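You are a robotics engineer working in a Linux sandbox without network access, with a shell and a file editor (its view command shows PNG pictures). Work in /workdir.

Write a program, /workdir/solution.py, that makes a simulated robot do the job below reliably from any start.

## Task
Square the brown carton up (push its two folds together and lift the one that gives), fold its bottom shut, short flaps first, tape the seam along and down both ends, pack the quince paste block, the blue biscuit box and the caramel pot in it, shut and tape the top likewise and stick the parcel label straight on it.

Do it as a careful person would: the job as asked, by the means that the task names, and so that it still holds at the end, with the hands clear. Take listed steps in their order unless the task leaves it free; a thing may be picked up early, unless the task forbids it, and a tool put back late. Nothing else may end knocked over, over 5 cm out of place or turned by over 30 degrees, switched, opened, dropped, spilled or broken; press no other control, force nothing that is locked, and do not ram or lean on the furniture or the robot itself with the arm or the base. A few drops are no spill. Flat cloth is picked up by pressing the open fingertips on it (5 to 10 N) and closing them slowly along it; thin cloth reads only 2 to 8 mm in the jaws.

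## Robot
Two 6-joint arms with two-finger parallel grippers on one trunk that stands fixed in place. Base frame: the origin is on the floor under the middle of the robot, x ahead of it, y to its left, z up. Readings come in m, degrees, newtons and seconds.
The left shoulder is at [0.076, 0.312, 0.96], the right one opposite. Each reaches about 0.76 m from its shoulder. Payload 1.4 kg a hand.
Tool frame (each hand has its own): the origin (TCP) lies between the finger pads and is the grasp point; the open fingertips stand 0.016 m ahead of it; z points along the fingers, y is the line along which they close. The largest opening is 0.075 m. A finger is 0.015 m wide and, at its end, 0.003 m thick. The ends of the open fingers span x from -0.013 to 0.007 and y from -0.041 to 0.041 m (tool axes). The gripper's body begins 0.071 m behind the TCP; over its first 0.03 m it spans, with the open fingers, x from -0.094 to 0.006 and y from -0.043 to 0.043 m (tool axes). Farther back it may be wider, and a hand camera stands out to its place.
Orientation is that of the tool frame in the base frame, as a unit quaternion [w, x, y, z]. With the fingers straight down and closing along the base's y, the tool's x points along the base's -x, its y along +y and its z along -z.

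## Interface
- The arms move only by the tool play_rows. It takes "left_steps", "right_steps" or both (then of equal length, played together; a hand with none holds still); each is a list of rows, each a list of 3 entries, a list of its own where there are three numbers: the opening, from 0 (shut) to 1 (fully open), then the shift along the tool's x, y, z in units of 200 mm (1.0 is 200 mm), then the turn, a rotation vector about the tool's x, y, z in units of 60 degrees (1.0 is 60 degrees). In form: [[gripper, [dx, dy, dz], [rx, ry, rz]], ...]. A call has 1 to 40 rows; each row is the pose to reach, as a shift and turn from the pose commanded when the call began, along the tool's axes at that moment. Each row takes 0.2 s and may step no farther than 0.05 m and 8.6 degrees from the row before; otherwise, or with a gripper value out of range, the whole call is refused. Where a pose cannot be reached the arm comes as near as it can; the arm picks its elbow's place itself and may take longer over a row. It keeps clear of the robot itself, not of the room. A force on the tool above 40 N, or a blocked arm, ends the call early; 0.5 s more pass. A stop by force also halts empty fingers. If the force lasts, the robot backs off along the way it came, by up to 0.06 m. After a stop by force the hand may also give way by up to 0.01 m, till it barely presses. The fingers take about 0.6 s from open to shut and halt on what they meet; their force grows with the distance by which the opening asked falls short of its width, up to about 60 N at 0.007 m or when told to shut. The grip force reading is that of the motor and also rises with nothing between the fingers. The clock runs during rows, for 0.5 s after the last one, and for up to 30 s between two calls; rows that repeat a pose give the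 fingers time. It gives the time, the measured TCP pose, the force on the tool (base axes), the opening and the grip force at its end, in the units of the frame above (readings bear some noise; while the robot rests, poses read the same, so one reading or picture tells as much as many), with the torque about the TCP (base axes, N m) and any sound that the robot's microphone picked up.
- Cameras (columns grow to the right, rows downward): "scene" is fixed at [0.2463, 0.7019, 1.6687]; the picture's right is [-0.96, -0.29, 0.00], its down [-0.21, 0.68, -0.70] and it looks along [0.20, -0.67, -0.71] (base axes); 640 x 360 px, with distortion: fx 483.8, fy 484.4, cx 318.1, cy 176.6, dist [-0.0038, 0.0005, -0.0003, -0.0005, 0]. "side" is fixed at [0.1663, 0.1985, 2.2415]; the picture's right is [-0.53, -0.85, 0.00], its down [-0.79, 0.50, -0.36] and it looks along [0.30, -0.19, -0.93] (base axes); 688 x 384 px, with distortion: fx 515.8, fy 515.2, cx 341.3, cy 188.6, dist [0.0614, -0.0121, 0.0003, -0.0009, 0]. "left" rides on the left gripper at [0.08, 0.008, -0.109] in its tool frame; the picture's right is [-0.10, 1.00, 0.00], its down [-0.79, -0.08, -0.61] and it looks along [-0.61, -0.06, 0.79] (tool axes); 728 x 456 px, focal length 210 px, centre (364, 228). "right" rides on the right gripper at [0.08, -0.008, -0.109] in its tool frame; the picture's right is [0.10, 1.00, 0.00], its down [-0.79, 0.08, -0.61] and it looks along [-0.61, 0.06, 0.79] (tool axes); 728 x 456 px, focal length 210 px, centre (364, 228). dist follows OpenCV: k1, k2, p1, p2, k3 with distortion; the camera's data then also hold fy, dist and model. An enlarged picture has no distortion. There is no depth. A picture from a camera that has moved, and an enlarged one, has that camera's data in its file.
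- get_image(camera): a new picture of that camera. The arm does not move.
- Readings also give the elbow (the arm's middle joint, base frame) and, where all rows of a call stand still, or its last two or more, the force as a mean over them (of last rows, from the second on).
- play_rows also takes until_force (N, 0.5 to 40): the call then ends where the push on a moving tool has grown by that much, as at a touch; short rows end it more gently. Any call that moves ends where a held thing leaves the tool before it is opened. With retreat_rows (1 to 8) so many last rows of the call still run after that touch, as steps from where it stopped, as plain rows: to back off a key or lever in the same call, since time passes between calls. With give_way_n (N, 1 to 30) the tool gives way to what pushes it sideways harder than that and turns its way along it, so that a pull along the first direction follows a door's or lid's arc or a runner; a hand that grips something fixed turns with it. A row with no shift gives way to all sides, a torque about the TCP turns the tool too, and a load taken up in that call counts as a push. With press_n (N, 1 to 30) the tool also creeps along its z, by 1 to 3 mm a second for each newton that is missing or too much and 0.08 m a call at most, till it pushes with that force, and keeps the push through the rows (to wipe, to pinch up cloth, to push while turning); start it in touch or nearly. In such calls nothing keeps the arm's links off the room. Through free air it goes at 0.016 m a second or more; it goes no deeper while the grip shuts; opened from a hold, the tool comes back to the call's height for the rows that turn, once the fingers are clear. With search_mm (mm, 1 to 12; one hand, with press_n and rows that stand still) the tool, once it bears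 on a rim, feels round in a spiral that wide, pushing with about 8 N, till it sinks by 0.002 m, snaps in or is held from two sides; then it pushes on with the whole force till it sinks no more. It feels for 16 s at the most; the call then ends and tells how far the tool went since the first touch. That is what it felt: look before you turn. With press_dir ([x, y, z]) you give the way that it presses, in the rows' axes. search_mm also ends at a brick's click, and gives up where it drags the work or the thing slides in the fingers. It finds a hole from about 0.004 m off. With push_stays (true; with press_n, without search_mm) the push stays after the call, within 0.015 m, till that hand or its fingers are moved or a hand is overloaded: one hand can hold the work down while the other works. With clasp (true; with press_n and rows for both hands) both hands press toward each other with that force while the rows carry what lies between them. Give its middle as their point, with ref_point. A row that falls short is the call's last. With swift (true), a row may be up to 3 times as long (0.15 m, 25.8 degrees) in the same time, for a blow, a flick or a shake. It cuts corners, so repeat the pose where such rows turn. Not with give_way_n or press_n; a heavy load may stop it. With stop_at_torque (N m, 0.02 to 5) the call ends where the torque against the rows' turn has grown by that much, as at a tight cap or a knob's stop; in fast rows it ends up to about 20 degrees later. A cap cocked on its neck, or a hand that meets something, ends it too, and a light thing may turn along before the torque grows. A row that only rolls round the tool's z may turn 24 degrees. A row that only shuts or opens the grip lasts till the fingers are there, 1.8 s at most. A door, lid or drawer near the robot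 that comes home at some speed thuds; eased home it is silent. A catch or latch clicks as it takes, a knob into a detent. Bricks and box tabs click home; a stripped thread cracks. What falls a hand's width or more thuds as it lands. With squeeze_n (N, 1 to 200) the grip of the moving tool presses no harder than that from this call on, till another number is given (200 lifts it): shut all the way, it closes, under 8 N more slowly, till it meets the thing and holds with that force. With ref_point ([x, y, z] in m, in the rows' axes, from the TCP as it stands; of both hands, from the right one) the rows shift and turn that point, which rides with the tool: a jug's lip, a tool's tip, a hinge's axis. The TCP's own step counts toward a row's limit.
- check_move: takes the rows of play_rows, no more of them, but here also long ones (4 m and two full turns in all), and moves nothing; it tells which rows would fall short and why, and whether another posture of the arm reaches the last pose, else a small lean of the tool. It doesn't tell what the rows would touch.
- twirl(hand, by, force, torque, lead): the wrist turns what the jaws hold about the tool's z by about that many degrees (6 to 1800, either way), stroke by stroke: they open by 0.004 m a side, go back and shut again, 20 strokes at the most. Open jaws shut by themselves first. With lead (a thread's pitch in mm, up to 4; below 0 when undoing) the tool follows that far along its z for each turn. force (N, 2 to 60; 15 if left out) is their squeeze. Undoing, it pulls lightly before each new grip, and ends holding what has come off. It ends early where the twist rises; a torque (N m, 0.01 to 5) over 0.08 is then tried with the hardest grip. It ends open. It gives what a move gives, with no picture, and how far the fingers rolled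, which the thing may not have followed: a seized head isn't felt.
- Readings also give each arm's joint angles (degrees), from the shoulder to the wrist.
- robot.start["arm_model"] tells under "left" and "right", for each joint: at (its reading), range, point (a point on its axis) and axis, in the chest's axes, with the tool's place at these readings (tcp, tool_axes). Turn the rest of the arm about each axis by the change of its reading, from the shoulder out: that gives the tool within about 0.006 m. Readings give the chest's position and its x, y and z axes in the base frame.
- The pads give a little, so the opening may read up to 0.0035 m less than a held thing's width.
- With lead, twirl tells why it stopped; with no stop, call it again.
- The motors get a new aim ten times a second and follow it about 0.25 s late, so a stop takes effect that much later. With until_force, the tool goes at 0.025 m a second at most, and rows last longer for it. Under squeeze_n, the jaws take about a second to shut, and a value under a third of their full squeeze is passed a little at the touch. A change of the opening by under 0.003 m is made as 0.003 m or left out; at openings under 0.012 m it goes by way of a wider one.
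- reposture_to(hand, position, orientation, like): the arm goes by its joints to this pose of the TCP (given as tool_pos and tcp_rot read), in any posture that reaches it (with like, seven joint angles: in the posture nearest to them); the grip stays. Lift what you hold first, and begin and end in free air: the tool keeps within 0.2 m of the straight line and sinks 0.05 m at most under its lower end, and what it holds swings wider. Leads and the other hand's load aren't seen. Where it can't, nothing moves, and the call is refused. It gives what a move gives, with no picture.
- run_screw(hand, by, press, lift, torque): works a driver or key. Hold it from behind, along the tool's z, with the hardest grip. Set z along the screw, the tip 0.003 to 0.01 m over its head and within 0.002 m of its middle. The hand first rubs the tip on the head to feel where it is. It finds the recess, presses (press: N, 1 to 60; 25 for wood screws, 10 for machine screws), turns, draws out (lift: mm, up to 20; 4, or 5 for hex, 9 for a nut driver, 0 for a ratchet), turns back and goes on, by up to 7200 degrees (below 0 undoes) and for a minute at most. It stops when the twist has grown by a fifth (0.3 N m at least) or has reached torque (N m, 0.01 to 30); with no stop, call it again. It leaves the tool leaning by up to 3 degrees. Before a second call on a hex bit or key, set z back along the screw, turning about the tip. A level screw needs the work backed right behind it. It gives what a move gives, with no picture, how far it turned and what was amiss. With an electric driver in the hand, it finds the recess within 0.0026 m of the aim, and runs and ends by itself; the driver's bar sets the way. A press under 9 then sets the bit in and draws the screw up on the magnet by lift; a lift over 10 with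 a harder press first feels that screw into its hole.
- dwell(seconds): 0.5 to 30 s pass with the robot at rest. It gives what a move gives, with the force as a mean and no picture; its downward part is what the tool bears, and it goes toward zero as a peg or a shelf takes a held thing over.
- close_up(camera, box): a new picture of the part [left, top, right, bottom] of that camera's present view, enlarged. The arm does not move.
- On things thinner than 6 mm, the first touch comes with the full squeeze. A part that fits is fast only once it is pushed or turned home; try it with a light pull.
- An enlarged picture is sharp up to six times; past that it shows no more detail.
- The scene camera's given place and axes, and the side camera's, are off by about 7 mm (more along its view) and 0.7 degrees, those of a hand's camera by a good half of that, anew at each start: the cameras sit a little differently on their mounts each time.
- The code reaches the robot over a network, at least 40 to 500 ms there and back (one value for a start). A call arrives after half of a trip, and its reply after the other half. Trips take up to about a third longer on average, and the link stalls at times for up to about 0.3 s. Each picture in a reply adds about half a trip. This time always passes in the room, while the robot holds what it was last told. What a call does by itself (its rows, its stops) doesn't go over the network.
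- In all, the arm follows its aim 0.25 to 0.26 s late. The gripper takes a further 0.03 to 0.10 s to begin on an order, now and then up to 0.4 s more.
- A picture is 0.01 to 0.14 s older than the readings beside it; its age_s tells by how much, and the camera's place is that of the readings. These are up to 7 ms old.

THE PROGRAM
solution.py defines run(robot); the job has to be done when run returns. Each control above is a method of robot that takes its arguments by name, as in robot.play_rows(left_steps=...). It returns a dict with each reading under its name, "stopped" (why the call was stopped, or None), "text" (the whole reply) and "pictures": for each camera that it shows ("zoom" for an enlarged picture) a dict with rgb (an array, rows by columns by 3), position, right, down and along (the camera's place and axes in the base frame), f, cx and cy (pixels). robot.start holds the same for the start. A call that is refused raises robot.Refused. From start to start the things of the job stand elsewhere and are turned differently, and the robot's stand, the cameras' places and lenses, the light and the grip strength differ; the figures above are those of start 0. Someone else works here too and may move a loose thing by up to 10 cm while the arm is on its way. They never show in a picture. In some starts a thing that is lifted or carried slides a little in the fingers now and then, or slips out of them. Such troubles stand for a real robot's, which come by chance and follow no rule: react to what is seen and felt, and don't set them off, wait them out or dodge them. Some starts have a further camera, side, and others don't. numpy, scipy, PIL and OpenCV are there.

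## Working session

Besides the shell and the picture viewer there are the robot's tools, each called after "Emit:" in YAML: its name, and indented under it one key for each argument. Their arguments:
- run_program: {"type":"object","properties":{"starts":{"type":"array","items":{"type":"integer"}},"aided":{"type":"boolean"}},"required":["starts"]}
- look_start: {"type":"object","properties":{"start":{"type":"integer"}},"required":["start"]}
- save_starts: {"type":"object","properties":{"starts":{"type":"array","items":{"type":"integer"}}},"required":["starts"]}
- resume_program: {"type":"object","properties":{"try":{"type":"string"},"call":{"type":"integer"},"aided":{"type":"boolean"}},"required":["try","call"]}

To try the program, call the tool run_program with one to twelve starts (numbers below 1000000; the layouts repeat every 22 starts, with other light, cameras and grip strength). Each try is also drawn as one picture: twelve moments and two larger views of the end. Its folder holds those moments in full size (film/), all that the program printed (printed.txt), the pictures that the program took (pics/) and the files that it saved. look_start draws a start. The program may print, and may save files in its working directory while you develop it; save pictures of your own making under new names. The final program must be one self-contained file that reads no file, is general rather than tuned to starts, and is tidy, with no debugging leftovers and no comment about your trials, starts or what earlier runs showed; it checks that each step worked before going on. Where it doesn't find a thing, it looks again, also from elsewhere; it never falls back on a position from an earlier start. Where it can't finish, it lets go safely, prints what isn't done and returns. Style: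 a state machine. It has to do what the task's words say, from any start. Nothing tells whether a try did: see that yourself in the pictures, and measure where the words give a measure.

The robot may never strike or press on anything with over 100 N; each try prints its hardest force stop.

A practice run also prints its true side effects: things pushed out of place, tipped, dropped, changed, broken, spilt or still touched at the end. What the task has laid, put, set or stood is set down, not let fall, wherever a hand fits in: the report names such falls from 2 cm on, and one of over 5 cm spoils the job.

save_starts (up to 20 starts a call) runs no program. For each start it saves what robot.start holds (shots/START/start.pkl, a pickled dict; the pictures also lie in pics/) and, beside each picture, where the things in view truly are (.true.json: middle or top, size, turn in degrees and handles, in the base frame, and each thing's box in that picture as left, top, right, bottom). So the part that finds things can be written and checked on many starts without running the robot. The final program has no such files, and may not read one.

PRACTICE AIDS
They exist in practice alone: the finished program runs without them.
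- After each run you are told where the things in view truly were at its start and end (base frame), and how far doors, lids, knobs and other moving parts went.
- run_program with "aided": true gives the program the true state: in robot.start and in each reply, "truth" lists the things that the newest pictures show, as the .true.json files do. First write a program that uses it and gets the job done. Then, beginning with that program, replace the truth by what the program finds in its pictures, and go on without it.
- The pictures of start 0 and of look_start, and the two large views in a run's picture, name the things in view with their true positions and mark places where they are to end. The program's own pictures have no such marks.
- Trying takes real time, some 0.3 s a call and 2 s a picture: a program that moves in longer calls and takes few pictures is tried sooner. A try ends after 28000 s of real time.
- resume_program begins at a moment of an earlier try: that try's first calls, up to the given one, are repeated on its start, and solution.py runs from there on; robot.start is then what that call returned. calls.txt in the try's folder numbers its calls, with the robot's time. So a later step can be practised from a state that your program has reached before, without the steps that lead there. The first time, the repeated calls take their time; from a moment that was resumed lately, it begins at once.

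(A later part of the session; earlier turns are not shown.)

```bash
cd /workdir/dev; cat s1.py s2.py s3.py s4.py gunm.py
```

```text
def sind(a): return math.sin(math.radians(a))
def cosd(a): return math.cos(math.radians(a))
def at_point(p, R, point=TIP): return pose(np.asarray(p, float) - R @ point, R)

def drag(rig, C, goal):
    ways = {}
    spots = {"left": vec(0, 0.04, -0.06), "right": vec(0, -0.18, -0.06)}
    def hands(F, depth):
        return {h: at_point(apply(F, p) - depth * Z, aim(-Z - 0.25 * side_of(h) * F[:3, 1], -F[:3, 1] * side_of(h) * 0 - F[:3, 0])) for h, p in spots.items()}
    rig.travel(grips={"left": 0, "right": 0}, **hands(C, -0.06))
    rig.go(step=0.015, **hands(C, 0.0))
    seq = [hands(blend(C, goal, s), 0.0) for s in np.linspace(0, 1, 6)]
    rig.go(step=0.01, **{h: [rig.order(h, w[h], -6 * Z) for w in seq] for h in HANDS})
    rig.go(**hands(goal, -0.06))

def v_pose(C,a,half=0.028,lean=None):
    ey=C[:3,1]; ax=C[:3,0]
    hinge=apply(C,(0,-0.105,-0.07)); up=-cosd(a)*ey+sind(a)*Z
    lean=(180-a)/2 if lean is None else lean
    R=aim(sind(lean)*ey-cosd(lean)*Z,-ax)
    if a>=80:
        return pose(hinge+0.14*up+R[:,2]*((half*cosd(a/2)-0.0035)/sind(a/2)-0.016),R)
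    return at_point(hinge+0.105*up-0.0035*(sind(a)*ey+cosd(a)*Z),R,vec(0,-half,0.016))

def open_up(rig, C):
    ax, ey = C[:3, 0], C[:3, 1]
    lf = apply(C, (0, 0.105, 0)); lf[2] = TABLE; rf = lf - 0.35 * ey
    RL = aim(-sind(36) * ey - cosd(36) * Z, -ax); RR = aim(sind(36) * ey - cosd(36) * Z, -ax)
    pl = vec(0, 0.003, 0.016); pr = vec(0, -0.009, 0.016)
    L = at_point(lf + 0.003 * ey, RL, pl); R = at_point(rf - 0.010 * ey, RR, pr)
    rig.travel(left=shifted(L, 0.02 * ey + 0.05 * Z), right=shifted(R, -0.02 * ey + 0.05 * Z), grips={'left': 0, 'right': 0.012})
    rig.go(step=0.015, left=shifted(L, 0.02 * ey - 0.008 * Z), right=shifted(R, -0.02 * ey - 0.008 * Z))
    rig.go(step=0.006, left=shifted(L, -0.012 * ey - 0.012 * Z), right=shifted(R, 0.012 * ey - 0.012 * Z))
    L = rig.tool('left'); R = rig.tool('right'); status(rig, 'touch')
    seq = ((8, 0.0), (9, 0.002), (14, 0.008), (14, 0.016), (14, 0.026), (12, 0.04), (8, 0.06), (5, 0.08), (4, 0.10))
    rig.go(step=0.006, left=[rig.order('left', L, -F * ey - 4 * Z) for F, dz in seq],
           right=[rig.order('right', shifted(R, dz * Z + (0.14 - math.sqrt(0.14 ** 2 - dz ** 2)) * ey), F * ey + 0.5 * Z) for F, dz in seq])
    status(rig, 'lifted'); show_truth(rig)
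    return L, R

def square_up(rig, L, R):
    C = true_carton(rig)[0]; ey = C[:3, 1]
    def on_arc(a): return shifted(R, 0.135 * (sind(a) * Z + (1 - cosd(a)) * ey))
    rig.go(step=0.01, left=rig.order('left', L, -4 * ey - 4 * Z), right=[rig.order('right', on_arc(a), 3 * (sind(a) * ey + cosd(a) * Z)) for a in (55, 65, 75, 85)])
    show_truth(rig, '85')
    rig.go(step=0.01, right=[on_arc(a) for a in (70, 55, 40, 25)] + [shifted(on_arc(25), -0.04 * ey)])
    show_truth(rig, 'rest'); C = true_carton(rig)[0]; w = wall(rig)
    P = v_pose(C, w, lean=45)
    rig.go(right=shifted(P, -0.06 * ey), grips={'right': 0.056})
    rig.go(step=0.012, right=[shifted(P, -0.02 * ey)] + [rig.order('right', v_pose(C, a, lean=45), 4 * (sind(a) * ey + cosd(a) * Z)) for a in (45, 60, 75, 88)])
    show_truth(rig, '88')
    rig.go(step=0.01, right=rig.order('right', v_pose(C, 95), -15 * Z + 3 * ey)); status(rig, 'v'); show_truth(rig)
    mark(rig, 'v')

def over_bend(rig):
    rig.look('side'); C = true_carton(rig)[0]; ey = C[:3, 1]; ax = C[:3, 0]
    rig.go(left=[shifted(rig.tool('left'), 0.02 * ey + 0.02 * Z), shifted(rig.tool('left'), 0.1 * ey + 0.15 * Z)]); show_truth(rig, 'left off')
    def on_top(a):
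        lean = np.interp(a, (95, 135), (35, 8))
        p = apply(C, (0, -0.105, -0.07)) + 0.14 * (-cosd(a) * ey + sind(a) * Z) + 0.032 * ey + 0.0035 * Z
        return at_point(p, aim(sind(lean) * ey - cosd(lean) * Z, -ax), vec(0, 0.0375, 0.016))
    def press(a): return rig.order('right', on_top(a), -np.interp(a, (95, 110, 140), (15, 11, 6)) * Z + np.interp(a, (95, 110), (3, 0)) * ey)
    for top in (138,):
        rig.go(step=0.01, right=[press(a) for a in np.linspace(100, top, 6)], grips={'right': 0.075}); status(rig, 'top', ['right']); rig.note(rig.robot.dwell(seconds=20)); show_truth(rig)
        rig.go(step=0.01, right=[rig.order('right', on_top(a), -3 * Z) for a in np.linspace(top - 8, 92, 6)]); show_truth(rig, 'back')
        rig.go(right=shifted(on_top(92), 0.05 * Z)); show_truth(rig, 'free')
    mark(rig, 'tube')

def corners(C, bottom_open=True):
    lo = -HIGH / 2 - (FLAP if bottom_open else 0.004)
    return apply(C, [(x, y * (LONG / 2 + CARD), z * (SHORT / 2 + CARD)) for x in (lo, HIGH / 2 + FLAP) for y in (-1, 1) for z in (-1, 1)])

def quarter_turn(rig, C, e, half, end, bottom_open=True, tau=35):
    c = C[:3, 3]; ahead = np.cross(e, Z); n = (ahead - Z) / math.sqrt(2)
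    def hands(F, gap):
        out = {}
        for h in HANDS:
            inward = -side_of(h) * e
            R = aim(inward * cosd(tau) + n * sind(tau), n * cosd(tau) - inward * sind(tau))
            out[h] = F @ inv(C) @ at_point(c - inward * (half + gap), R, vec(-0.008, 0, 0.016))
        return out
    def frame(s, clear):
        F = turned(C, e, 90 * s, c); F[:2, 3] += s * (np.asarray(end) - c[:2])
        return shifted(F, (TABLE + clear - corners(F, bottom_open)[:, 2].min()) * Z)
    A = hands(C, 0.03)
    print('room', [[round(room(h, hands(frame(s, 0.015), 0)[h])) for s in (0, .5, 1)] for h in HANDS])
    rig.travel(grips={h: 0.06 for h in HANDS}, **{h: shifted(T, 0.12 * Z + 0.02 * side_of(h) * e) for h, T in A.items()})
    rig.go(**A); rig.go(step=0.01, **hands(C, 0.0))
    def held(F, f=10): return {h: rig.order(h, T, -side_of(h) * f * e + 0.5 * Z) for h, T in hands(F, 0).items()}
    rig.go(step=0.01, **held(C)); status(rig, 'clasp'); show_truth(rig)
    seq = [held(frame(s, 0.02)) for s in np.linspace(0, 1, 10)]
    rig.go(step=0.015, turn=5, **{h: [w[h] for w in seq] for h in HANDS}); status(rig, 'turned'); rig.look('side'); show_truth(rig)
    F = frame(1, -0.004)
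    rig.go(step=0.008, **held(F)); show_truth(rig, 'down')
    rig.go(step=0.01, **hands(F, 0.0)); rig.go(step=0.015, **hands(F, 0.04)); show_truth(rig, 'free')
    rig.go(**{h: shifted(T, 0.06 * Z) for h, T in hands(F, 0.05).items()})

def rim_frame(C, toward_dir):
    """Middle of the upper rim, x along the seam."""
    x = C[:3, 1] * np.sign(C[:3, 1] @ toward_dir); x[2] = 0; x = unit(x)
    return pose(C[:3, 3] + HIGH / 2 * Z, np.column_stack([x, np.cross(Z, x), Z]))

def fold_short(rig, W, top=138):
    e = W[:3, 0]; ahead = np.cross(e, Z)
    def at(h, a, off=0.0):
        out = side_of(h) * e; rho = np.interp(a, (40, 135), (0.05, 0.038))
        p = W[:3, 3] + out * (LONG / 2 + CARD / 2) - 0.004 * Z + rho * (cosd(a) * Z - sind(a) * out) + (0.005 + off) * (cosd(a) * out + sind(a) * Z) - 0.022 * ahead
        lean = np.interp(a, (0, 135), (28, 18))
        return at_point(p, aim(-Z - out * sind(lean) / cosd(lean) + 0.18 * ahead, -ahead))
    print('room', [[round(room(h, at(h, a))) for a in (0, 60, 135)] for h in HANDS])
    rig.travel(grips={h: 0 for h in HANDS}, **{h: at(h, 0, 0.04) for h in HANDS})
    rig.go(step=0.01, **{h: [rig.order(h, at(h, a), -min(a / 60, 1) * 2.5 * (cosd(a) * side_of(h) * e + sind(a) * Z)) for a in np.linspace(0, 90, 7)] for h in HANDS}); status(rig, '90'); show_truth(rig)
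    rig.go(step=0.01, **{h: [rig.order(h, at(h, a), -2.5 * (cosd(a) * side_of(h) * e + sind(a) * Z)) for a in np.linspace(100, top, 4)] for h in HANDS}); status(rig, 'top'); show_truth(rig)
    save(rig.look('side'), 'short')
    rig.go(step=0.01, **{h: [at(h, a) for a in np.linspace(top - 10, 75, 5)] + [at(h, 80, 0.06)] for h in HANDS}); show_truth(rig, 'free')

def turn_over(rig, C, square, spot, seam):
    hinge = flap_frame('back', 'bottom', 0, square)[0]
    middle = vec(0, hinge[1] / 2, 0)
    z = toward(42); G = pose(hinge - 0.037 * X + 0.01 * Y, aim(z, np.cross(z, Z)))
    def hand(F, bend): return F @ turned(G, Y, bend, hinge)
    E = pose((*spot, 0.86), rot(Z, seam - 90) @ rot(Y, 90)) @ pose(-middle)
    def frame(s, clear):
        F = pose(blend(C, E, s)[:3, 3], rot(Z, s * s * wrap(seam - heading(C[:3, 1]))) @ C[:3, :3] @ rot(Y, 90 * s))
        return shifted(F, (TABLE + clear - corners(F)[:, 2].min()) * Z)
    def bend(s): return max(18 - 90 * s, -8 * cosd(90 * s) + 1 * sind(90 * s))
    print('room', [round(room('right', hand(frame(s, 0.02), bend(s)))) for s in np.linspace(0, 1, 11)])
    P = hand(C, 18); A = shifted(P, -0.012 * Z)
    rig.travel(right=[shifted(A @ pose(-0.09 * Z), 0.12 * Z), A @ pose(-0.085 * Z)], grips={'right': 0.045})
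    rig.go(step=0.015, right=A); rig.settle(right=A); status(rig, 'at', ['right']); save(rig.look('right'), 'pinch')
    rig.set_grip(rows=2, squeeze=15, right=0); rig.go(right=P); status(rig, 'pinched', ['right']); show_truth(rig)
    for part in (np.linspace(0.1, 0.5, 5), np.linspace(0.6, 1, 5)):
        rig.go(step=0.02, turn=6, right=[hand(frame(s, 0.025), bend(s)) for s in part]); rig.look('side'); show_truth(rig)
    rig.go(step=0.008, right=[hand(frame(1, 0.005), 1), hand(frame(1, -0.003), 0)]); status(rig, 'down', ['right']); show_truth(rig)
    rig.set_grip(right=0.03, rows=2); rig.go(right=rig.cmd['right'] @ pose(-0.085 * Z)); show_truth(rig, 'free')

def lean_axes(along, across, spin):
    return aim(vec(math.tan(math.radians(along)), math.tan(math.radians(across)), -1), toward(spin))

def on_flap(out, reach, a, rho, off=0.0):
    """A point over an upper flap's outer face, and that face's normal, in the rim frame."""
    normal = cosd(a) * out + sind(a) * Z
    hinge = out * (reach / 2 + CARD / 2) - (0.004 if reach == LONG else 0) * Z
    return hinge + rho * (cosd(a) * Z - sind(a) * out) + (0.004 + off) * normal, normal

def end_axes(h, lean):
    s = side_of(h)
    return rot(X, -lean) @ aim((-s * sind(60), 0, -cosd(60)), s * X)

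def play_steps(rig, steps, step=0.008, turn=4.0, **options):
    """steps: list of ({hand: pose}, width)"""
    paths, at, w0, widths = {h: [] for h in steps[0][0]}, {h: rig.cmd[h] for h in steps[0][0]}, rig.grip[next(iter(steps[0][0]))] * 0.075, []
    for to, w in steps:
        part = rig.between(at, to, step, turn); n = len(next(iter(part.values())))
        for h in part: paths[h] += part[h]
        widths += list(np.linspace(w0, w, n + 1)[1:]); at, w0 = to, w
    return rig.play(paths, widths=widths, **options)

def sandwich(h, lean, r, x=0.06):
    return at_point(-Y * (SHORT + CARD) / 2 + side_of(h) * x * X + r * (rot(X, -lean) @ Z), end_axes(h, lean), vec(0.006, 0, 0.016))

def fold_shorts(rig, W, a0=0):
    Rw = W[:3, :3]
    def short(a, off=0.0, force=0.0):
        out = {}
        for h in HANDS:
            R = end_axes(h, 15)
            p, n = on_flap(side_of(h) * X, LONG, a, np.interp(a, (0, 30, 90), (0.052, 0.058, 0.048)), off - 0.002)
            point = vec(np.interp(a, (20, 60), (-0.011, 0.006)), np.sign(R[1, 1]) * 0.039, 0.016)
            push = on_flap(side_of(h) * X, LONG, a - 15 * sind(2 * min(a, 90)), 0)[1]
            out[h] = rig.order(h, W @ at_point(p - 0.034 * Y, R, point), -force * Rw @ push, point)
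        return out, 0.075
    A = short(a0, 0.02)[0]
    rig.travel(grips={h: 0.075 for h in HANDS}, **{h: shifted(T, 0.06 * Z) for h, T in A.items()})
    rig.go(step=0.015, **A); rig.settle(**A); status(rig, 'at')
    play_steps(rig, [short(a, 0, np.interp(a, (a0, a0 + 15, 90, 105), (2, 4.5, 5, 5.5))) for a in np.linspace(a0, 105, 10)], squeeze_n=20); status(rig, 'short'); rig.look('side'); show_truth(rig)

def fold_far(rig, W, goal):
    def long(lean, w, r, force):
        return {h: rig.order(h, W @ sandwich(h, lean, r), -force * Z) for h in HANDS}, w
    play_steps(rig, [long(28, 0.035, -0.006, 5), long(44, 0.016, 0, 5)]); status(rig, 'lean'); rig.look('side'); show_truth(rig)
    play_steps(rig, [long(48, 0.012, 0.018, 0)]); rig.set_grip(left=0, right=0, rows=2, squeeze=25); status(rig, 'pinch'); rig.look('side'); show_truth(rig)
    rig.set_grip(left=0.02)
    rig.go(step=0.015, left=[W @ sandwich('left', 40, 0.045, 0.135), shifted(W @ sandwich('left', 40, 0.045, 0.16), 0.08 * Z)]); status(rig, 'left off'); rig.look('side'); show_truth(rig)
    rig.travel(left=pose((0.35, 0.2, 1.0), aim(-Z, -X)))
    G = sandwich('right', 48, 0.018)
    rig.go(step=0.02, turn=6, right=[blend(W, goal, s) @ G for s in np.linspace(0.1, 1, 10)]); rig.settle(right=goal @ G); status(rig, 'carried'); rig.look('side'); show_truth(rig)

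def carry_by_flap(rig, W, goal, side=1):
    G = pose((0, side * 0.072, 0.035), lean_axes(38, 0, 180))
    A = W @ G
    print('room', [round(room('right', blend(W, goal, s) @ G)) for s in (0, .5, 1)])
    rig.travel(right=A @ pose(-0.09 * Z), grips={'right': 0.04})
    rig.go(step=0.015, right=A); rig.settle(right=A)
    rig.set_grip(rows=2, squeeze=25, right=0); status(rig, 'pinched', ['right'])
    rig.go(step=0.02, turn=6, right=[blend(W, goal, s) @ G for s in np.linspace(0.1, 1, 10)]); rig.settle(right=goal @ G)
    rig.set_grip(right=0.03, rows=2); rig.go(right=rig.cmd['right'] @ pose(-0.09 * Z)); rig.look('side'); show_truth(rig, 'carried')

def fold_pair(rig, W, at, stages, hold, back):
    A = {h: at(h, 0, 0.015) for h in HANDS}
    rig.travel(grips={'left': 0, 'right': 0}, **{h: shifted(T, 0.07 * Z) for h, T in A.items()})
    rig.go(step=0.015, **A); rig.settle(**A)
    for part in stages:
        rig.go(step=0.008, **{h: [at(h, a, 0, 1) for a in part] for h in HANDS}); status(rig, str(part[-1])); rig.look('side'); show_truth(rig)
    rig.note(rig.robot.dwell(seconds=hold))
    rig.go(step=0.01, **{h: [at(h, a) for a in np.linspace(stages[-1][-1] - 10, back, 5)] + [shifted(at(h, back), 0.07 * Z)] for h in HANDS}); rig.look('side'); show_truth(rig, 'free')

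def fold_short(rig, W, top=118, hold=5):
    def at(h, a, off=0.0, force=0.0):
        s = side_of(h)
        R = lean_axes(-s * np.interp(a, (0, 128), (25, 7)), -20, 90 + 16 * s)
        p, n = on_flap(s * X, LONG, a, np.interp(a, (0, 30, 90), (0.052, 0.058, 0.05)), off)
        n = on_flap(s * X, LONG, a - 15 * sind(2 * min(a, 90)), 0)[1]
        return rig.order(h, W @ at_point(p, R), -force * np.interp(a, (0, 15, 90, 130), (2, 4, 5, 6)) * W[:3, :3] @ n)
    fold_pair(rig, W, at, (np.linspace(0, top, 9),), hold, 70)

def fold_long(rig, W, hold=5):
    def at(h, a, off=0.0, force=0.0):
        s = side_of(h)
        R = lean_axes(24 + 8 * s, -s * np.interp(a, (0, 90), (60, 51)), 172 - 22 * s)
        p, n = on_flap(s * Y, SHORT, a, np.interp(a, (0, 30, 90), (0.054, 0.058, 0.05)), off)
        n = on_flap(s * Y, SHORT, a - 20 * sind(2 * min(a, 90)), 0)[1]
        return rig.order(h, W @ at_point(p + 0.01 * X, R), -force * np.interp(a, (0, 15, 90), (3, 6, 10)) * W[:3, :3] @ n)
    A = at('left', 0, 0.015)
    rig.travel(grips={'left': 0}, left=shifted(A, 0.07 * Z))
    rig.go(step=0.015, left=A); rig.settle(left=A)
    for part in ((0, 15, 30, 45), (60, 75, 92)):
        rig.go(step=0.008, left=[at('left', a, 0, 1) for a in part]); status(rig, str(part[-1])); rig.look('side'); show_truth(rig)
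    save(rig.look('scene'), 'long0')
    rig.set_grip(right=0.02)
    rig.go(step=0.015, right=[W @ sandwich('right', 38, 0.045, 0.135), shifted(W @ sandwich('right', 38, 0.045, 0.14), 0.06 * Z)]); status(rig, 'right off'); rig.look('side'); show_truth(rig)
    A = at('right', 20, 0.015)
    rig.travel(grips={'right': 0}, right=shifted(A, 0.06 * Z - 0.02 * W[:3, 1]))
    rig.go(step=0.015, right=A); rig.settle(right=A)
    rig.go(step=0.008, right=[at('right', a, 0, 1) for a in (25, 45, 60, 75, 92)]); status(rig, 'both'); rig.look('side'); show_truth(rig)
    rig.note(rig.robot.dwell(seconds=hold)); save(rig.look('scene'), 'long')
    rig.go(step=0.012, **{h: [at(h, 75), at(h, 45), shifted(at(h, 45), 0.07 * Z)] for h in HANDS}); rig.look('side'); show_truth(rig, 'free')

def fetch_gun(rig, S):
    G = gun_grip(28, 0.195); P = S @ G
    rig.travel(right=[shifted(P @ pose(-0.08 * Z), 0.08 * Z), P @ pose(-0.06 * Z)], grips={'right': 0.055})
    rig.go(step=0.015, right=P); rig.settle(right=P)
    rig.set_grip(right=0, rows=2, squeeze=200); status(rig, 'grip', ['right'])
    rig.load['right'] = (4.5 * Z, apply(inv(G), (-0.115, 0.05, 0)))
    rig.go(step=0.02, right=[rig.order('right', shifted(P, dz * Z)) for dz in (0.03, 0.2)], carrying=True)
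    return G

def radial(hand, p, pitch, point=TIP):
    d = unit((p - arm_base(hand)) * (1, 1, 0))
    return at_point(p, aim(cosd(pitch) * d - sind(pitch) * Z, -Z), point)

def hold_seam(rig, W):
    corner = vec(0.006, 0, 0.016)
    def at(z, force=0): return rig.order('left', radial('left', apply(W, (-0.04, 0, z)), 52, corner), -force * Z, corner)
    rig.travel(left=[shifted(at(0.06), 0.05 * Z), at(0.06)], grips={'left': 0.066}); rig.settle(left=at(0.06))
    for z, f, w in ((0.036, 0, 0.066), (0.03, 6, 0.066), (0.02, 11, 0.062), (0.008, 15, 0.056), (0.001, 18, 0.05)):
        play_steps(rig, [({'left': at(z, f)}, w)])
        rig.look('side'); print(z, f, 'tip', fm(1000 * apply(inv(W) @ rig.tool('left'), corner)), 'F', fm(rig.force('left'))); show_truth(rig)

def gun_state(rig, W, G, tag=''):
    S = inv(W) @ rig.tool('right') @ inv(G)
    print(tag, 'roller', fm(1000 * S[:3, 3]), 'rise %.0f' % math.degrees(math.atan2(-S[2, 0], S[0, 0])), 'axis', fm(S[:3, 2], 2), 'F', fm(W[:3, :3].T @ rig.force('right')), 'o%.1f' % (1000 * rig.opening('right')))

def gun_cmd(rig, W, G, x, z, rise, fx=0, fz=0):
    return rig.order('right', W @ gun_at((x, 0, z), -X, rise) @ G, W[:3, :3] @ vec(fx, 0, fz), inv(G)[:3, 3])

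def return_gun(rig, S, G):
    P = S @ G
    rig.travel(right=rig.order('right', shifted(P, 0.16 * Z)))
    rig.go(step=0.02, right=rig.order('right', shifted(P, 0.02 * Z))); status(rig, 'over', ['right'])
    rig.load['right'] = None
    rig.go(step=0.008, right=shifted(P, -0.002 * Z)); status(rig, 'down', ['right'])
    rig.set_grip(right=0.05, rows=2); rig.go(step=0.02, right=[P @ pose(-0.06 * Z), shifted(P @ pose(-0.08 * Z), 0.08 * Z)])

class Roller:
    def __init__(self, rig, W, G):
        self.rig, self.W, self.G, self.bias = rig, W, G, np.zeros(3)
    def place(self):
        return (inv(self.W) @ self.rig.tool('right') @ inv(self.G))[:3, 3]
    def cmd(self, x, z, rise, fx=0, fz=0):
        return self.rig.order('right', self.W @ gun_at(vec(x, 0, z) + self.bias, -X, rise) @ self.G, self.W[:3, :3] @ vec(fx, 0, fz), inv(self.G)[:3, 3])
    def to(self, x, z, rise, fx=0, fz=0, step=0.006, tries=1, gain=0.7):
        for k in range(tries):
            stop = self.rig.go(step=step, turn=3, right=self.cmd(x, z, rise, fx, fz))
            err = (vec(x, 0, z) - self.place()) * (not fx, 1, not fz)
            print('  %.0f,%.0f' % (1000 * x, 1000 * z), 'at', fm(1000 * self.place()), 'b', fm(1000 * self.bias), 'F', fm(self.W[:3, :3].T @ self.rig.force('right')), stop or '')
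            self.bias = np.clip(self.bias + gain * err, -0.035, 0.035)
            if np.abs(err).max() < 0.004: break

# ---------------------------------------------------------------- the tape gun
# Gun frame: origin in the middle of the roller, x from the handle to the roller, y toward the blade.

ROLLER = 0.012
GUN_MIDDLE = vec(-0.1415, 0.0505, 0)


def gun_grip(tilt, back=0.205):
    """The tool's pose in the gun frame."""
    return pose((-back, 0.0335, 0.0), aim(rot(Y, -tilt) @ -Z, -X))


def gun_at(roller, travel, rise):
    """The gun upright over its way, the handle raised from the direction of travel."""
    handle = math.cos(math.radians(rise)) * travel + math.sin(math.radians(rise)) * Z
    across = np.cross(Z, travel)
    return pose(roller, np.column_stack([-handle, np.cross(across, -handle), across]))
```

```bash
cd /workdir/dev; cat s5.py s6.py s7.py s8.py clear.py; cat ../src/x1.py; for e in e29 e30 e31 e32 e33 e34; do echo "--- $e"; cat $e.py; done
```

```text
def flip(rig, W, goal, force=6):
    """W: rim frame of the carton standing bottom up."""
    depth, half = 0.072, SHORT / 2 + CARD
    def hands(F, roll, slant, gap=0.0, push=0.0):
        out = {}
        for h in HANDS:
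            s = side_of(h); k = slant if h == 'right' else 0.3 * slant
            R = aim(-s * Y + 0.3 * k * X - 0.2 * k * Z, rot(Y, roll) @ X)
            T = F @ at_point(s * (half + gap) * Y, R, vec(-0.003, 0, 0.016))
            out[h] = rig.order(h, T, -s * push * F[:3, 1] + 0.5 * Z * (push > 0))
        return out
    def run(seq, **k): return rig.go(**k, **{h: [w[h] for w in seq] for h in HANDS})
    A, B = W @ pose(-depth * Z), goal @ pose(-depth * Z)
    def lifted(roll):
        c = [(x, z) for x in (-0.11, 0.11) for z in (depth + 0.002, depth - HIGH - FLAP)]
        low = min(z * cosd(roll) - x * sind(roll) for x, z in c)
        return pose((*B[:2, 3], TABLE - low + 0.025), B[:3, :3])
    print('room', [[round(room(h, w[h])) for h in HANDS] for w in (hands(A, 0, 1, 0.03), hands(A, 0, 1), hands(B, 0, 0), hands(lifted(90), 90, 0), hands(lifted(180), 180, 0), hands(shifted(lifted(180), -0.03 * Z), 180, 0, 0.02))])
    P = hands(A, 0, 1, 0.025)
    rig.travel(grips={h: 0.045 for h in HANDS}, **{h: shifted(T, 0.11 * Z) for h, T in P.items()})
    rig.go(**P); rig.settle(**P); status(rig, 'at')
    run([hands(A, 0, 1), hands(A, 0, 1, 0, force)], step=0.008); status(rig, 'clasp'); rig.look('side'); show_truth(rig)
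    run([hands(shifted(blend(A, B, s), 0.0 * Z), 0, 1 - s, 0, force) for s in np.linspace(0.1, 1, 10)], step=0.015); status(rig, 'carried'); rig.look('side'); show_truth(rig)
    for part in ((0, 15, 30, 45), (60, 75, 90), (105, 120, 135), (150, 165, 180)):
        run([hands(lifted(a), a, 0, 0, force) for a in part], step=0.015, turn=5); rig.look('side'); status(rig, str(part[-1])); show_truth(rig)
    D = shifted(lifted(180), -0.028 * Z)
    run([hands(D, 180, 0, 0, force)], step=0.006); rig.look('side'); show_truth(rig, 'down')
    run([hands(D, 180, 0), hands(D, 180, 0.5, 0.02)], step=0.008)
    run([hands(shifted(D, 0.16 * Z), 180, 0.5, 0.03)]); rig.look('side'); show_truth(rig, 'free')

def flare(rig, W, top=78):
    def at(h, a, off=0.0, force=0.0):
        s = side_of(h)
        R = lean_axes(-s * np.interp(a, (0, top), (12, 20)), -20, 90 + 16 * s)
        p, n = on_flap(s * X, LONG, -a, 0.052, -0.008 - off)
        push = on_flap(s * X, LONG, -a + 12 * sind(2 * a), 0)[1]
        return rig.order(h, W @ at_point(p, R), force * W[:3, :3] @ push)
    A = {h: at(h, 0, 0.02) for h in HANDS}
    print('room', [[round(room(h, at(h, a))) for a in (0, 40, top)] for h in HANDS])
    rig.travel(grips={h: 0 for h in HANDS}, **{h: shifted(T, 0.06 * Z) for h, T in A.items()})
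    rig.go(step=0.015, **A); rig.settle(**A)
    rig.go(step=0.008, **{h: [at(h, a, 0, np.interp(a, (0, 15, 80), (2, 4, 5))) for a in np.linspace(0, top, 7)] for h in HANDS}); rig.look('side'); show_truth(rig, 'flared')
    rig.go(step=0.012, **{h: [at(h, top - 15), at(h, 35), shifted(at(h, 30), 0.07 * Z)] for h in HANDS}); rig.look('side'); show_truth(rig, 'free')

def thing(rig, name):
    t = truth(rig).get(name)
    return t and 'c%s yaw%.0f tilt%.0f' % (fm(1000 * vec(*t['centre'])), t['yaw'], t['tilt'])

def eased(hand, T, margin=4):
    d = unit((T[:3, 3] - arm_base(hand)) * (1, 1, 0))
    for extra in range(0, 60, 2):
        S = turned(T, np.cross(d, Z), extra, T[:3, 3])
        if room(hand, S) >= margin: return S
    return T

def pack(rig, W, name, u, tilt, rise, squeeze):
    t = truth(rig)[name]; height = t['size'][2]
    G = at_point((0, 0, height - 0.024), rot(Y, -tilt) @ aim(-Z, X))
    yaws = range(0, 360, 10) if 'pot' in name else (t['yaw'], t['yaw'] + 180)
    picks = [(pose((*t['centre'][:2], TABLE), rot(Z, a)) @ G, a) for a in yaws]
    P = max(picks, key=lambda b: min(room('left', b[0]), room('left', shifted(b[0], 0.05 * Z))))[0]
    E = W @ pose((u, 0, -HIGH + 0.006 + rise)) @ G
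    def up(T, dz, du=0): return eased('left', shifted(T, dz * Z - du * u * W[:3, 0]))
    print(name, 'room', [round(room('left', T)) for T in (P, E)])
    rig.travel(left=[up(P, 0.17)], grips={'left': 0.075}); rig.go(left=up(P, 0.04)); rig.settle(left=up(P, 0.04))
    rig.go(step=0.015, left=shifted(P, rig.cmd['left'][:3, 3] - up(P, 0.04)[:3, 3])); rig.set_grip(left=0, rows=2, squeeze=squeeze); status(rig, 'grip F%.1f' % rig.now['left_gripper_force'], ['left'])
    assert not rig.go(left=[up(P, 0.05), up(P, 0.2)], carrying=True); status(rig, 'up', ['left'])
    over = up(E, 0.185 - rise, 0.5)
    rig.travel(left=over); rig.settle(left=over); save(rig.look('left'), name[:3] + '_over'); status(rig, 'over', ['left'])
    rig.go(step=0.015, left=[up(E, 0.12 - rise, 0.4), up(E, 0.075 - rise, 0.3), up(E, 0.02)]); rig.settle(left=up(E, 0.02))
    rig.go(step=0.008, left=shifted(rig.cmd['left'], -0.022 * Z)); status(rig, 'down', ['left']); rig.look('side'); print(thing(rig, name)); save(rig.look('scene'), name[:3] + '_in')
    rig.set_grip(left=0.072, rows=2)
    rig.go(step=0.02, left=[up(E, 0.05, 0.2), up(E, 0.12 - rise, 0.4), over]); rig.look('left'); print(thing(rig, name)); rig.look('side'); show_truth(rig)

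def tape(rig, S):
    C, sq, fl = true_carton(rig); W = rim_frame(C, X)
    rig.travel(left=pose((0.35, 0.1, 1.05), aim(-Z + 0.5 * X, -X)), right=pose((0.4, -0.42, 1.03), aim(-Z + 0.5 * X, -X)))
    G = gun_grip(28, 0.2); P = S @ G
    rig.travel(right=[shifted(P @ pose(-0.08 * Z), 0.08 * Z), P @ pose(-0.06 * Z)], grips={'right': 0.055})
    rig.go(step=0.015, right=P); rig.settle(right=P)
    rig.set_grip(right=0, rows=2, squeeze=200)
    rig.load['right'] = (4.5 * Z, apply(inv(G), (-0.115, 0.05, 0)))
    rig.go(step=0.02, right=[rig.order('right', shifted(P, dz * Z)) for dz in (0.03, 0.2)], carrying=True)
    rig.travel(right=shifted(gun_cmd(rig, W, G, 0.12, 0.02, 50), -0.15 * W[:3, 1]))
    corner = vec(0.006, 0, 0.016)
    R = aim(cosd(50) * toward(-3) - sind(50) * Z, -Z)
    def at(z, force=0): return rig.order('left', W @ at_point((-0.055, 0, z), R, corner), -force * Z, corner)
    rig.travel(left=[shifted(at(0.06), 0.04 * Z), at(0.06)], grips={'left': 0.066}); rig.settle(left=at(0.06))
    for part in (((0.034, 0, 0.06), (0.03, 6, 0.052)), ((0.022, 12, 0.044),), ((0.012, 15, 0.036),), ((0.002, 19, 0.03),)):
        play_steps(rig, [({'left': at(z, f)}, w) for z, f, w in part]); rig.look('side'); print(fm(1000 * apply(inv(W) @ rig.tool('left'), corner)), end=''); show_truth(rig)
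    rig.look('side'); show_truth(rig, 'held')
    C, sq, fl = true_carton(rig); W = rim_frame(C, X)
    assert min(fl['front', 'top'], fl['back', 'top']) > 85
    rig.go(step=0.02, right=[gun_cmd(rig, W, G, 0.15, 0.03, 64), gun_cmd(rig, W, G, 0.14, -0.035, 80)])
    rig.look('side'); G = true_grip(rig, G); print(fm(true_grip.x * 1000)); mark(rig, 'down', (W, G))
    r = Roller(rig, W, G)
    def an(x, y, z, hd, pitch, force=0): return rig.order('left', W @ at_point((x, y, z), aim(cosd(pitch) * toward(hd) - sind(pitch) * Z, -Z), corner), -force * Z, corner)
    r.to(0.13, -0.042, 80, tries=3)
    r.to(0.1205, -0.042, 80, -9); r.to(0.1205, -0.022, 80, -9); r.to(0.1205, -0.006, 80, -8)
    r.to(0.1205, -0.004, 80, -1, step=0.012); r.to(0.122, 0.022, 78, tries=2); r.to(0.102, 0.022, 76, tries=3)
    r.to(0.100, 0.014, 76, 0, -11)
    for x in (0.08, 0.06, 0.045): r.to(x, 0.014, 76, 0, -11)
    rig.go(step=0.015, left=[at(0.002, 2), at(0.03), an(-0.09, 0.08, 0.04, -45, 32)])
    rig.go(step=0.015, left=[an(0.0, 0.06, 0.03, -55, 32), an(0.0, 0.058, 0.002, -55, 32), an(0.0, 0.058, 0.002, -55, 32, 16)], grips={'left': 0})
    for x in (0.02, -0.01, -0.04, -0.07, -0.095): r.to(x, 0.014, np.interp(x, (-0.09, 0.04), (45, 76)), 0, -11)
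    r.bias = vec(-0.003, 0.002, -0.006)
    r.to(-0.1, 0.018, 45, step=0.012); r.to(-0.127, 0.016, 45); r.to(-0.125, -0.012, 45, tries=2)
    r.to(-0.1205, -0.012, 45, 2); r.to(-0.1205, -0.012, 45, 3.5); r.to(-0.1205, -0.032, 45, 3.5); r.to(-0.1205, -0.052, 45, 3.5)
    for a in (52, 60): r.to(-0.1205, -0.052, a, 3.5)
    rig.go(step=0.02, right=[r.cmd(-0.15, -0.04, 55), eased('right', r.cmd(-0.14, 0.03, 45))], left=[an(0, 0.058, 0.002, -55, 32), an(0, 0.06, 0.03, -55, 32), an(-0.05, 0.14, 0.05, -55, 32)])
    rig.go(right=eased('right', shifted(r.cmd(-0.0, 0.04, 45), -0.15 * W[:3, 1])))
    rig.sync('right')
    return_gun(rig, S, G)
    rig.travel(left=pose((0.35, 0.1, 1.05), aim(-Z + 0.5 * X, -X)), right=pose((0.4, -0.42, 1.03), aim(-Z + 0.5 * X, -X)))
    rig.look('side'); show_truth(rig)

def level(T, z):
    return pose((*T[:2, 3], z), rot(Z, heading(T[:3, 0])))

def press_long(rig, h, W, a0, holder=None, x=0.035):
    """Folds a long flap down with the fingers' sloping edge, following its measured angle."""
    s = side_of(h); corner = vec(-0.011, 0, 0.016); R = lean_axes(10, -s * 20, 90 * s)
    def at(F, a, off=0.0): return F @ at_point(on_flap(s * Y, SHORT, a, 0.05, off - 0.002 + 0.021 * sind(max(0, 23 - a)))[0] + x * X, R, corner)
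    A = at(W, a0, 0.015)
    rig.travel(grips={h: 0}, **{h: eased(h, shifted(A, 0.05 * Z + 0.02 * s * W[:3, 1]))})
    rig.go(step=0.015, **{h: A}); rig.settle(**{h: A})
    if holder: held = rig.tool(holder); G = inv(held) @ W
    force, last = 6.0, None
    for _ in range(18):
        F = level(rig.tool(holder) @ G, W[2, 3]) if holder else W
        p = apply(inv(F) @ rig.tool(h), corner) - s * (SHORT + CARD) / 2 * Y
        rho = math.hypot(p[1], p[2]); a = math.degrees(math.atan2(-s * p[1], p[2]) + 0.002 / rho); a += 0.3 * max(0, 23 - a)
        rig.look('side'); print('  a%.0f r%.0f F%.1f' % (a, 1000 * rho, force), fm(1000 * (F[:2, 3] - W[:2, 3])), '%.1f' % wrap(heading(F[:3, 0]) - heading(W[:3, 0])), fm(rig.force(h)), end=' ')
        T, sq, fl = true_carton(rig); print('sq%.1f' % sq, *['%.0f' % fl.get((w, 'top'), -99) for w in WALLS], fm(1000 * T[:3, 3]))
        if last is not None and a - last < 6:
            if a > 84: break
            assert force < 17
            force += 1.5
        last = a = max(a, a0)
        push = -force * F[:3, :3] @ on_flap(s * Y, SHORT, np.clip(a + 3, 15, 90), 0)[1]
        ways = {h: rig.order(h, at(F, min(a + 5, 92)), push, corner)}
        if holder: ways[holder] = rig.order(holder, held, -0.9 * push * (1, 1, 0) - 2 * Z, apply(inv(held), apply(rig.tool(h), corner)))
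        rig.go(step=0.012, **ways)
    return [at(F, 75), at(F, 45), eased(h, shifted(at(F, 45), 0.07 * Z))], F

def notch(a, r, lean, w, x=0.03):
    R = rot(X, -lean) @ aim((-1, 0, -1), X); point = vec(0.006, -np.sign(R[1, 1]) * w / 2, 0.016)
    return at_point(on_flap(-Y, SHORT, a, r, -0.002)[0] + x * X, R, point), point

def fold_first(rig, W):
    def long(h, lean, r, force, x=0.06): return rig.order(h, W @ sandwich(h, lean, r, x), -force * Z)
    def press(a, lean, force, w=0.034): return rig.order('left', W @ notch(a, 0.05, lean, w)[0], -force * Z, notch(a, 0.05, lean, w)[1])
    def show(tag): rig.look('side'); show_truth(rig, tag)
    play_steps(rig, [({h: long(h, *k) for h in HANDS}, w) for *k, w in ((28, -0.006, 5, 0.035), (48, 0, 5, 0.016))]); show('lean')
    rig.go(step=0.008, right=long('right', 52, 0.004, 6), grips={'right': 0}, squeeze_n=25); rig.set_grip(right=0, rows=2); show('pinch'); status(rig, '', ['right'])
    rig.go(step=0.01, left=[long('left', 46, 0.022, 0, 0.065), long('left', 44, 0.04, 0, 0.135)], grips={'left': 0.02}); show('left off')
    A = shifted(press(46, 5, 0), 0.012 * Z)
    rig.go(step=0.02, left=[shifted(long('left', 30, 0.045, 0, 0.135), 0.04 * Z), shifted(A, 0.03 * Z), A], grips={'left': 0.034}); rig.settle(left=A)
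    rig.go(step=0.008, left=[press(46, 5, 2), press(50, 5, 7)]); show('notch')
    rig.go(step=0.01, right=[long('right', 50, 0.022, 0, 0.065), long('right', 48, 0.04, 0, 0.135), shifted(long('right', 40, 0.045, 0, 0.14), 0.04 * Z)], grips={'right': 0.02}); show('right off')
    rig.go(step=0.008, left=[press(62, 3, 10), press(76, 0, 11), press(90, -6, 14)]); show('down')
    rig.note(rig.robot.dwell(seconds=3))
    rig.go(step=0.012, left=[press(85, -4, 0), press(55, 0, 0), shifted(press(45, 0, 0), 0.06 * Z)]); show('free')

def fold_rest(rig, W):
    corner = vec(-0.011, 0, 0.016)
    def at(h, a, off=0.0):
        s = side_of(h); lean = np.interp(a, (20, 90), (20, 45))
        return W @ at_point(on_flap(s * Y, SHORT, a, 0.05, off - 0.002 + 0.021 * sind(max(0, 23 - a)))[0], lean_axes(12, -s * lean, 90 * s), corner)
    def push(h, a, force, side=0):
        return rig.order(h, at(h, a), -W[:3, :3] @ (force * on_flap(side_of(h) * Y, SHORT, np.clip(a, 15, 90), 0)[1] - side * Y), corner)
    A = {'left': at('left', 0, 0.015), 'right': at('right', 50, 0.015)}
    rig.travel(grips={h: 0 for h in HANDS}, **{h: eased(h, shifted(T, 0.05 * Z + 0.02 * side_of(h) * W[:3, 1])) for h, T in A.items()})
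    rig.go(step=0.015, **A); rig.settle(**A)
    rig.go(step=0.008, right=[push('right', a, f) for a, f in ((52, 2), (65, 5), (80, 9), (90, 15))]); rig.look('side'); show_truth(rig, 'anchor')
    force, last = 6.0, None
    for _ in range(18):
        p = apply(inv(W) @ rig.tool('left'), corner) - (SHORT + CARD) / 2 * Y
        rho = math.hypot(p[1], p[2]); a = math.degrees(math.atan2(-p[1], p[2]) + 0.002 / rho); a += 0.3 * max(0, 23 - a)
        rig.look('side'); print('  a%.0f r%.0f F%.1f' % (a, 1000 * rho, force), fm(rig.force('left')), end=' ')
        T, sq, fl = true_carton(rig); print('sq%.1f' % sq, *['%.0f' % fl.get((w, 'top'), -99) for w in WALLS], fm(1000 * T[:3, 3]))
        if last is not None and a - last < 7:
            if a > 84: break
            assert force < 17
            force += 1.5
        last = a = max(a, 0)
        n = on_flap(Y, SHORT, np.clip(a - 3, 10, 90), 0)[1]
        rig.go(step=0.012, left=rig.order('left', at('left', min(a + 5, 92)), -force * W[:3, :3] @ n, corner), right=push('right', 90, 15, 3))
    rig.note(rig.robot.dwell(seconds=5))
    rig.go(step=0.012, **{h: [at(h, 80), at(h, 50), eased(h, shifted(at(h, 45), 0.05 * Z + 0.02 * side_of(h) * W[:3, 1]))] for h in HANDS}); rig.look('side'); show_truth(rig, 'free')

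# ---------------------------------------------------------------- clearance


def hand_balls(opening):
    """The gripper and its camera as balls (x, y, z, radius) in the tool frame."""
    balls = []
    for z in (0.013, 0.005, -0.006, -0.02, -0.038, -0.06):
        depth = (0.016 - z) / 0.087
        r = 0.002 + 0.009 * depth
        flare = -0.011 - 0.081 * depth
        for x in np.linspace(0.006 - r, flare + r, 2 + int(4 * depth)):
            balls += [(x, s * (opening / 2 + r), z, r) for s in (-1, 1)]
    balls += [(x, y, -0.087, 0.017) for x in np.linspace(-0.08, -0.008, 4) for y in (-0.03, 0, 0.03)]
    balls += [(-0.044, 0, -0.125, 0.034), (-0.044, 0, -0.166, 0.04), (0.08, 0, -0.112, 0.016)]
    balls += [(x, 0, -0.12, 0.007) for x in np.linspace(0, 0.06, 5)]
    return np.array(balls)


def arm_balls(hand, T, opening):
    """The hand, wrist and forearm as balls in the base frame."""
    shoulder, elbow, joint, wrist, _ = arm_points(hand, inverse(hand, T)[0])
    own = hand_balls(opening)
    motor = unit(np.cross(wrist - joint, np.cross(Z, elbow - shoulder + joint - shoulder)))
    links = [(*(elbow + s * (joint - elbow)), 0.04) for s in np.linspace(0, 1, 6)] + [(*(wrist + 0.05 * motor), 0.036)]
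    return np.vstack([np.column_stack([apply(T, own[:, :3]), own[:, 3]]), links])


def gaps(balls, box):
    """Distance of each ball from a box, given as its frame and half sizes."""
    d = np.abs(apply(inv(box[0]), balls[:, :3])) - box[1]
    return np.linalg.norm(np.maximum(d, 0), axis=1) + np.minimum(d.max(1), 0) - balls[:, 3]


def apart(a, b):
    return float((np.linalg.norm(a[:, None, :3] - b[None, :, :3], axis=2) - a[:, None, 3] - b[None, :, 3]).min())
def run(robot):
    rig,_=begin(robot)
    th={}
    note=rig.note
    def n2(r):
        th.update({t['name']:t for t in r.get('truth') or []}); return note(r)
    rig.note=n2
    global adjust
    a0=adjust
    def a1(shots):
        pickle.dump([(dict(v.__dict__),q) for v,q in shots],open('shots.pkl','wb'))
        t=time.time(); r=a0(shots); print('misfit %.3f cpu %.1f'%(r[2],time.time()-t)); return r
    adjust=a1
    V=calibrate(rig)
    for h in HANDS: print(h,fm(rig.offset[h],1))
    pickle.dump(([dict(v.__dict__) for v in V],th),open('survey.pkl','wb'))
    del rig.note
    mark(rig,'cal')
--- e29
#parts base.py cam.py model.py gunm.py rig1.py s1.py s2.py s3.py s4.py s5.py s6.py
def run(robot):
    rig,_=begin(robot)
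    rig.sync('left'); rig.look('side'); C=true_carton(rig)[0]; W=rim_frame(C,Y)
    keep=[dict(name='quince paste block',centre=[.361,.182,.758],yaw=-178,size=[.1,.052,.036]),dict(name='blue biscuit box',centre=[.61,.275,.761],yaw=-114,size=[.11,.05,.042])]
    # restage the biscuit box with a tilted grasp
    G=at_point((0,0,0.018),rot(Y,-0)@aim(-Z,X))
    best=max(((room('left',pose((.61,.275,TABLE),rot(Z,a))@at_point((0,0,0.018),rot(Y,t)@aim(-Z,X))),a,t) for a in (-114,66) for t in (-35,35)))
    print(best); G=at_point((0,0,0.018),rot(Y,best[2])@aim(-Z,X)); P=pose((.61,.275,TABLE),rot(Z,best[1]))@G
    rig.travel(left=[eased('left',shifted(P,0.17*Z))],grips={'left':0.075}); rig.go(left=eased('left',shifted(P,0.04*Z))); rig.go(step=0.015,left=P); rig.settle(left=P)
    rig.set_grip(left=0,rows=2,squeeze=12); Q=pose((.46,.33,TABLE),rot(Z,best[1]))@G
    assert not rig.go(left=[eased('left',shifted(P,0.02*Z)),shifted(Q,0.03*Z),Q],carrying=True); rig.set_grip(left=0.075,rows=2); rig.go(left=shifted(Q,0.1*Z))
    keep[1]['centre']=[.46,.33,.761]; rig.look('left'); print(thing(rig,'blue biscuit box'))
    rig.now['truth']=keep
    pack(rig,W,'blue biscuit box',0.035,0,0,12); mark(rig,'biscuit')
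    rig.now['truth']=keep
    pack(rig,W,'quince paste block',0.035,0,0.042,12); mark(rig,'packed')
    save(rig.look('scene'),'end')
--- e30
#parts base.py cam.py model.py gunm.py rig1.py s1.py s2.py s3.py s4.py s5.py s6.py s7.py
def run(robot):
    rig,_=begin(robot)
    rig.travel(left=pose((0.35,0.2,1.05),aim(-Z+0.5*X,-X)))
    rig.look('side'); C=true_carton(rig)[0]; W=rim_frame(C,Y)
    fold_shorts(rig,W,-35); mark(rig,'short')
    goal=pose((0.46,-0.2,W[2,3]),rot(Z,-12))
    fold_far(rig,W,goal); mark(rig,'carried')
    C=true_carton(rig)[0]; W=rim_frame(C,X)
    fold_long(rig,W); mark(rig,'long')
    save(rig.look('scene'),'end')
--- e31
#parts base.py cam.py model.py gunm.py rig1.py s1.py s2.py s3.py s4.py s5.py s6.py s7.py s8.py
def run(robot):
    rig,_=begin(robot)
    G=pose((0.44,-0.133,0.843))@sandwich('right',48,0.018)
    rig.go(step=0.015,right=G); rig.settle(right=G)
    rig.go(right=rig.order('right',rig.tool('right'),-2*Z)); rig.look('side')
    C=true_carton(rig)[0]; W=level(rim_frame(C,X),0.843); mark(rig,'moved')
    offl,W=press_long(rig,'left',W,0,'right'); mark(rig,'left',(offl,W))
    rig.go(right=rig.tool('right')); rig.set_grip(right=0.02)
    rig.go(step=0.015, right=[W @ sandwich('right', 38, 0.045, 0.135), shifted(W @ sandwich('right', 38, 0.045, 0.14), 0.06 * Z)]); rig.look('side'); show_truth(rig,'right off')
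    mark(rig,'off',(offl,W))
--- e32
#parts base.py cam.py model.py gunm.py rig1.py s1.py s2.py s3.py s4.py s5.py s6.py s7.py s8.py
def run(robot):
    rig,_=begin(robot)
    C=true_carton(rig)[0]; W=level(rim_frame(C,Y),0.843)
    fold_first(rig,W); mark(rig,'first')
    assert true_carton(rig)[2]['back','top']>45
    rig.travel(left=pose((0.33,0.25,1.03),aim(-Z+0.5*X,-X)))
    C=true_carton(rig)[0]; W=level(rim_frame(C,Y),0.843)
    carry_by_flap(rig,W,pose((0.44,-0.133,0.843))); mark(rig,'carried')
    C=true_carton(rig)[0]; W=level(rim_frame(C,X),0.843)
    fold_rest(rig,W); mark(rig,'long')
--- e33
#parts base.py cam.py model.py gunm.py rig1.py s1.py s2.py s3.py s4.py s5.py s6.py s7.py s8.py
def run(robot):
    rig,_=begin(robot)
    C=true_carton(rig)[0]; W=level(rim_frame(C,X),0.843)
    fold_rest(rig,W); mark(rig,'long')
--- e34
#parts base.py cam.py model.py gunm.py rig1.py s1.py s2.py s3.py s4.py s5.py s6.py s7.py s8.py
def run(robot):
    rig,_=begin(robot)
    S=pose((0.521,-0.448,0.769),rot(Z,7))@pose(-GUN_MIDDLE)
    tape(rig,S); mark(rig,'taped')
    C=true_carton(rig)[0]; W=level(rim_frame(C,X),0.843)
    zoom_at(rig,'scene',W[:3,3],0.12,'top')
    p=vec(0.64,0.11,0.81)
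    for n,d in (('la',(1,-0.3,-0.25)),('lb',(0.3,-1,-0.3)),('lc',(0.5,0,-1))):
        b=view_pose('left',p,vec(*d),0.2,0.8); print(b[0]); rig.travel(left=[shifted(b[1],0.05*Z),b[1]]); zoom_at(rig,'left',p,0.08,n)
```

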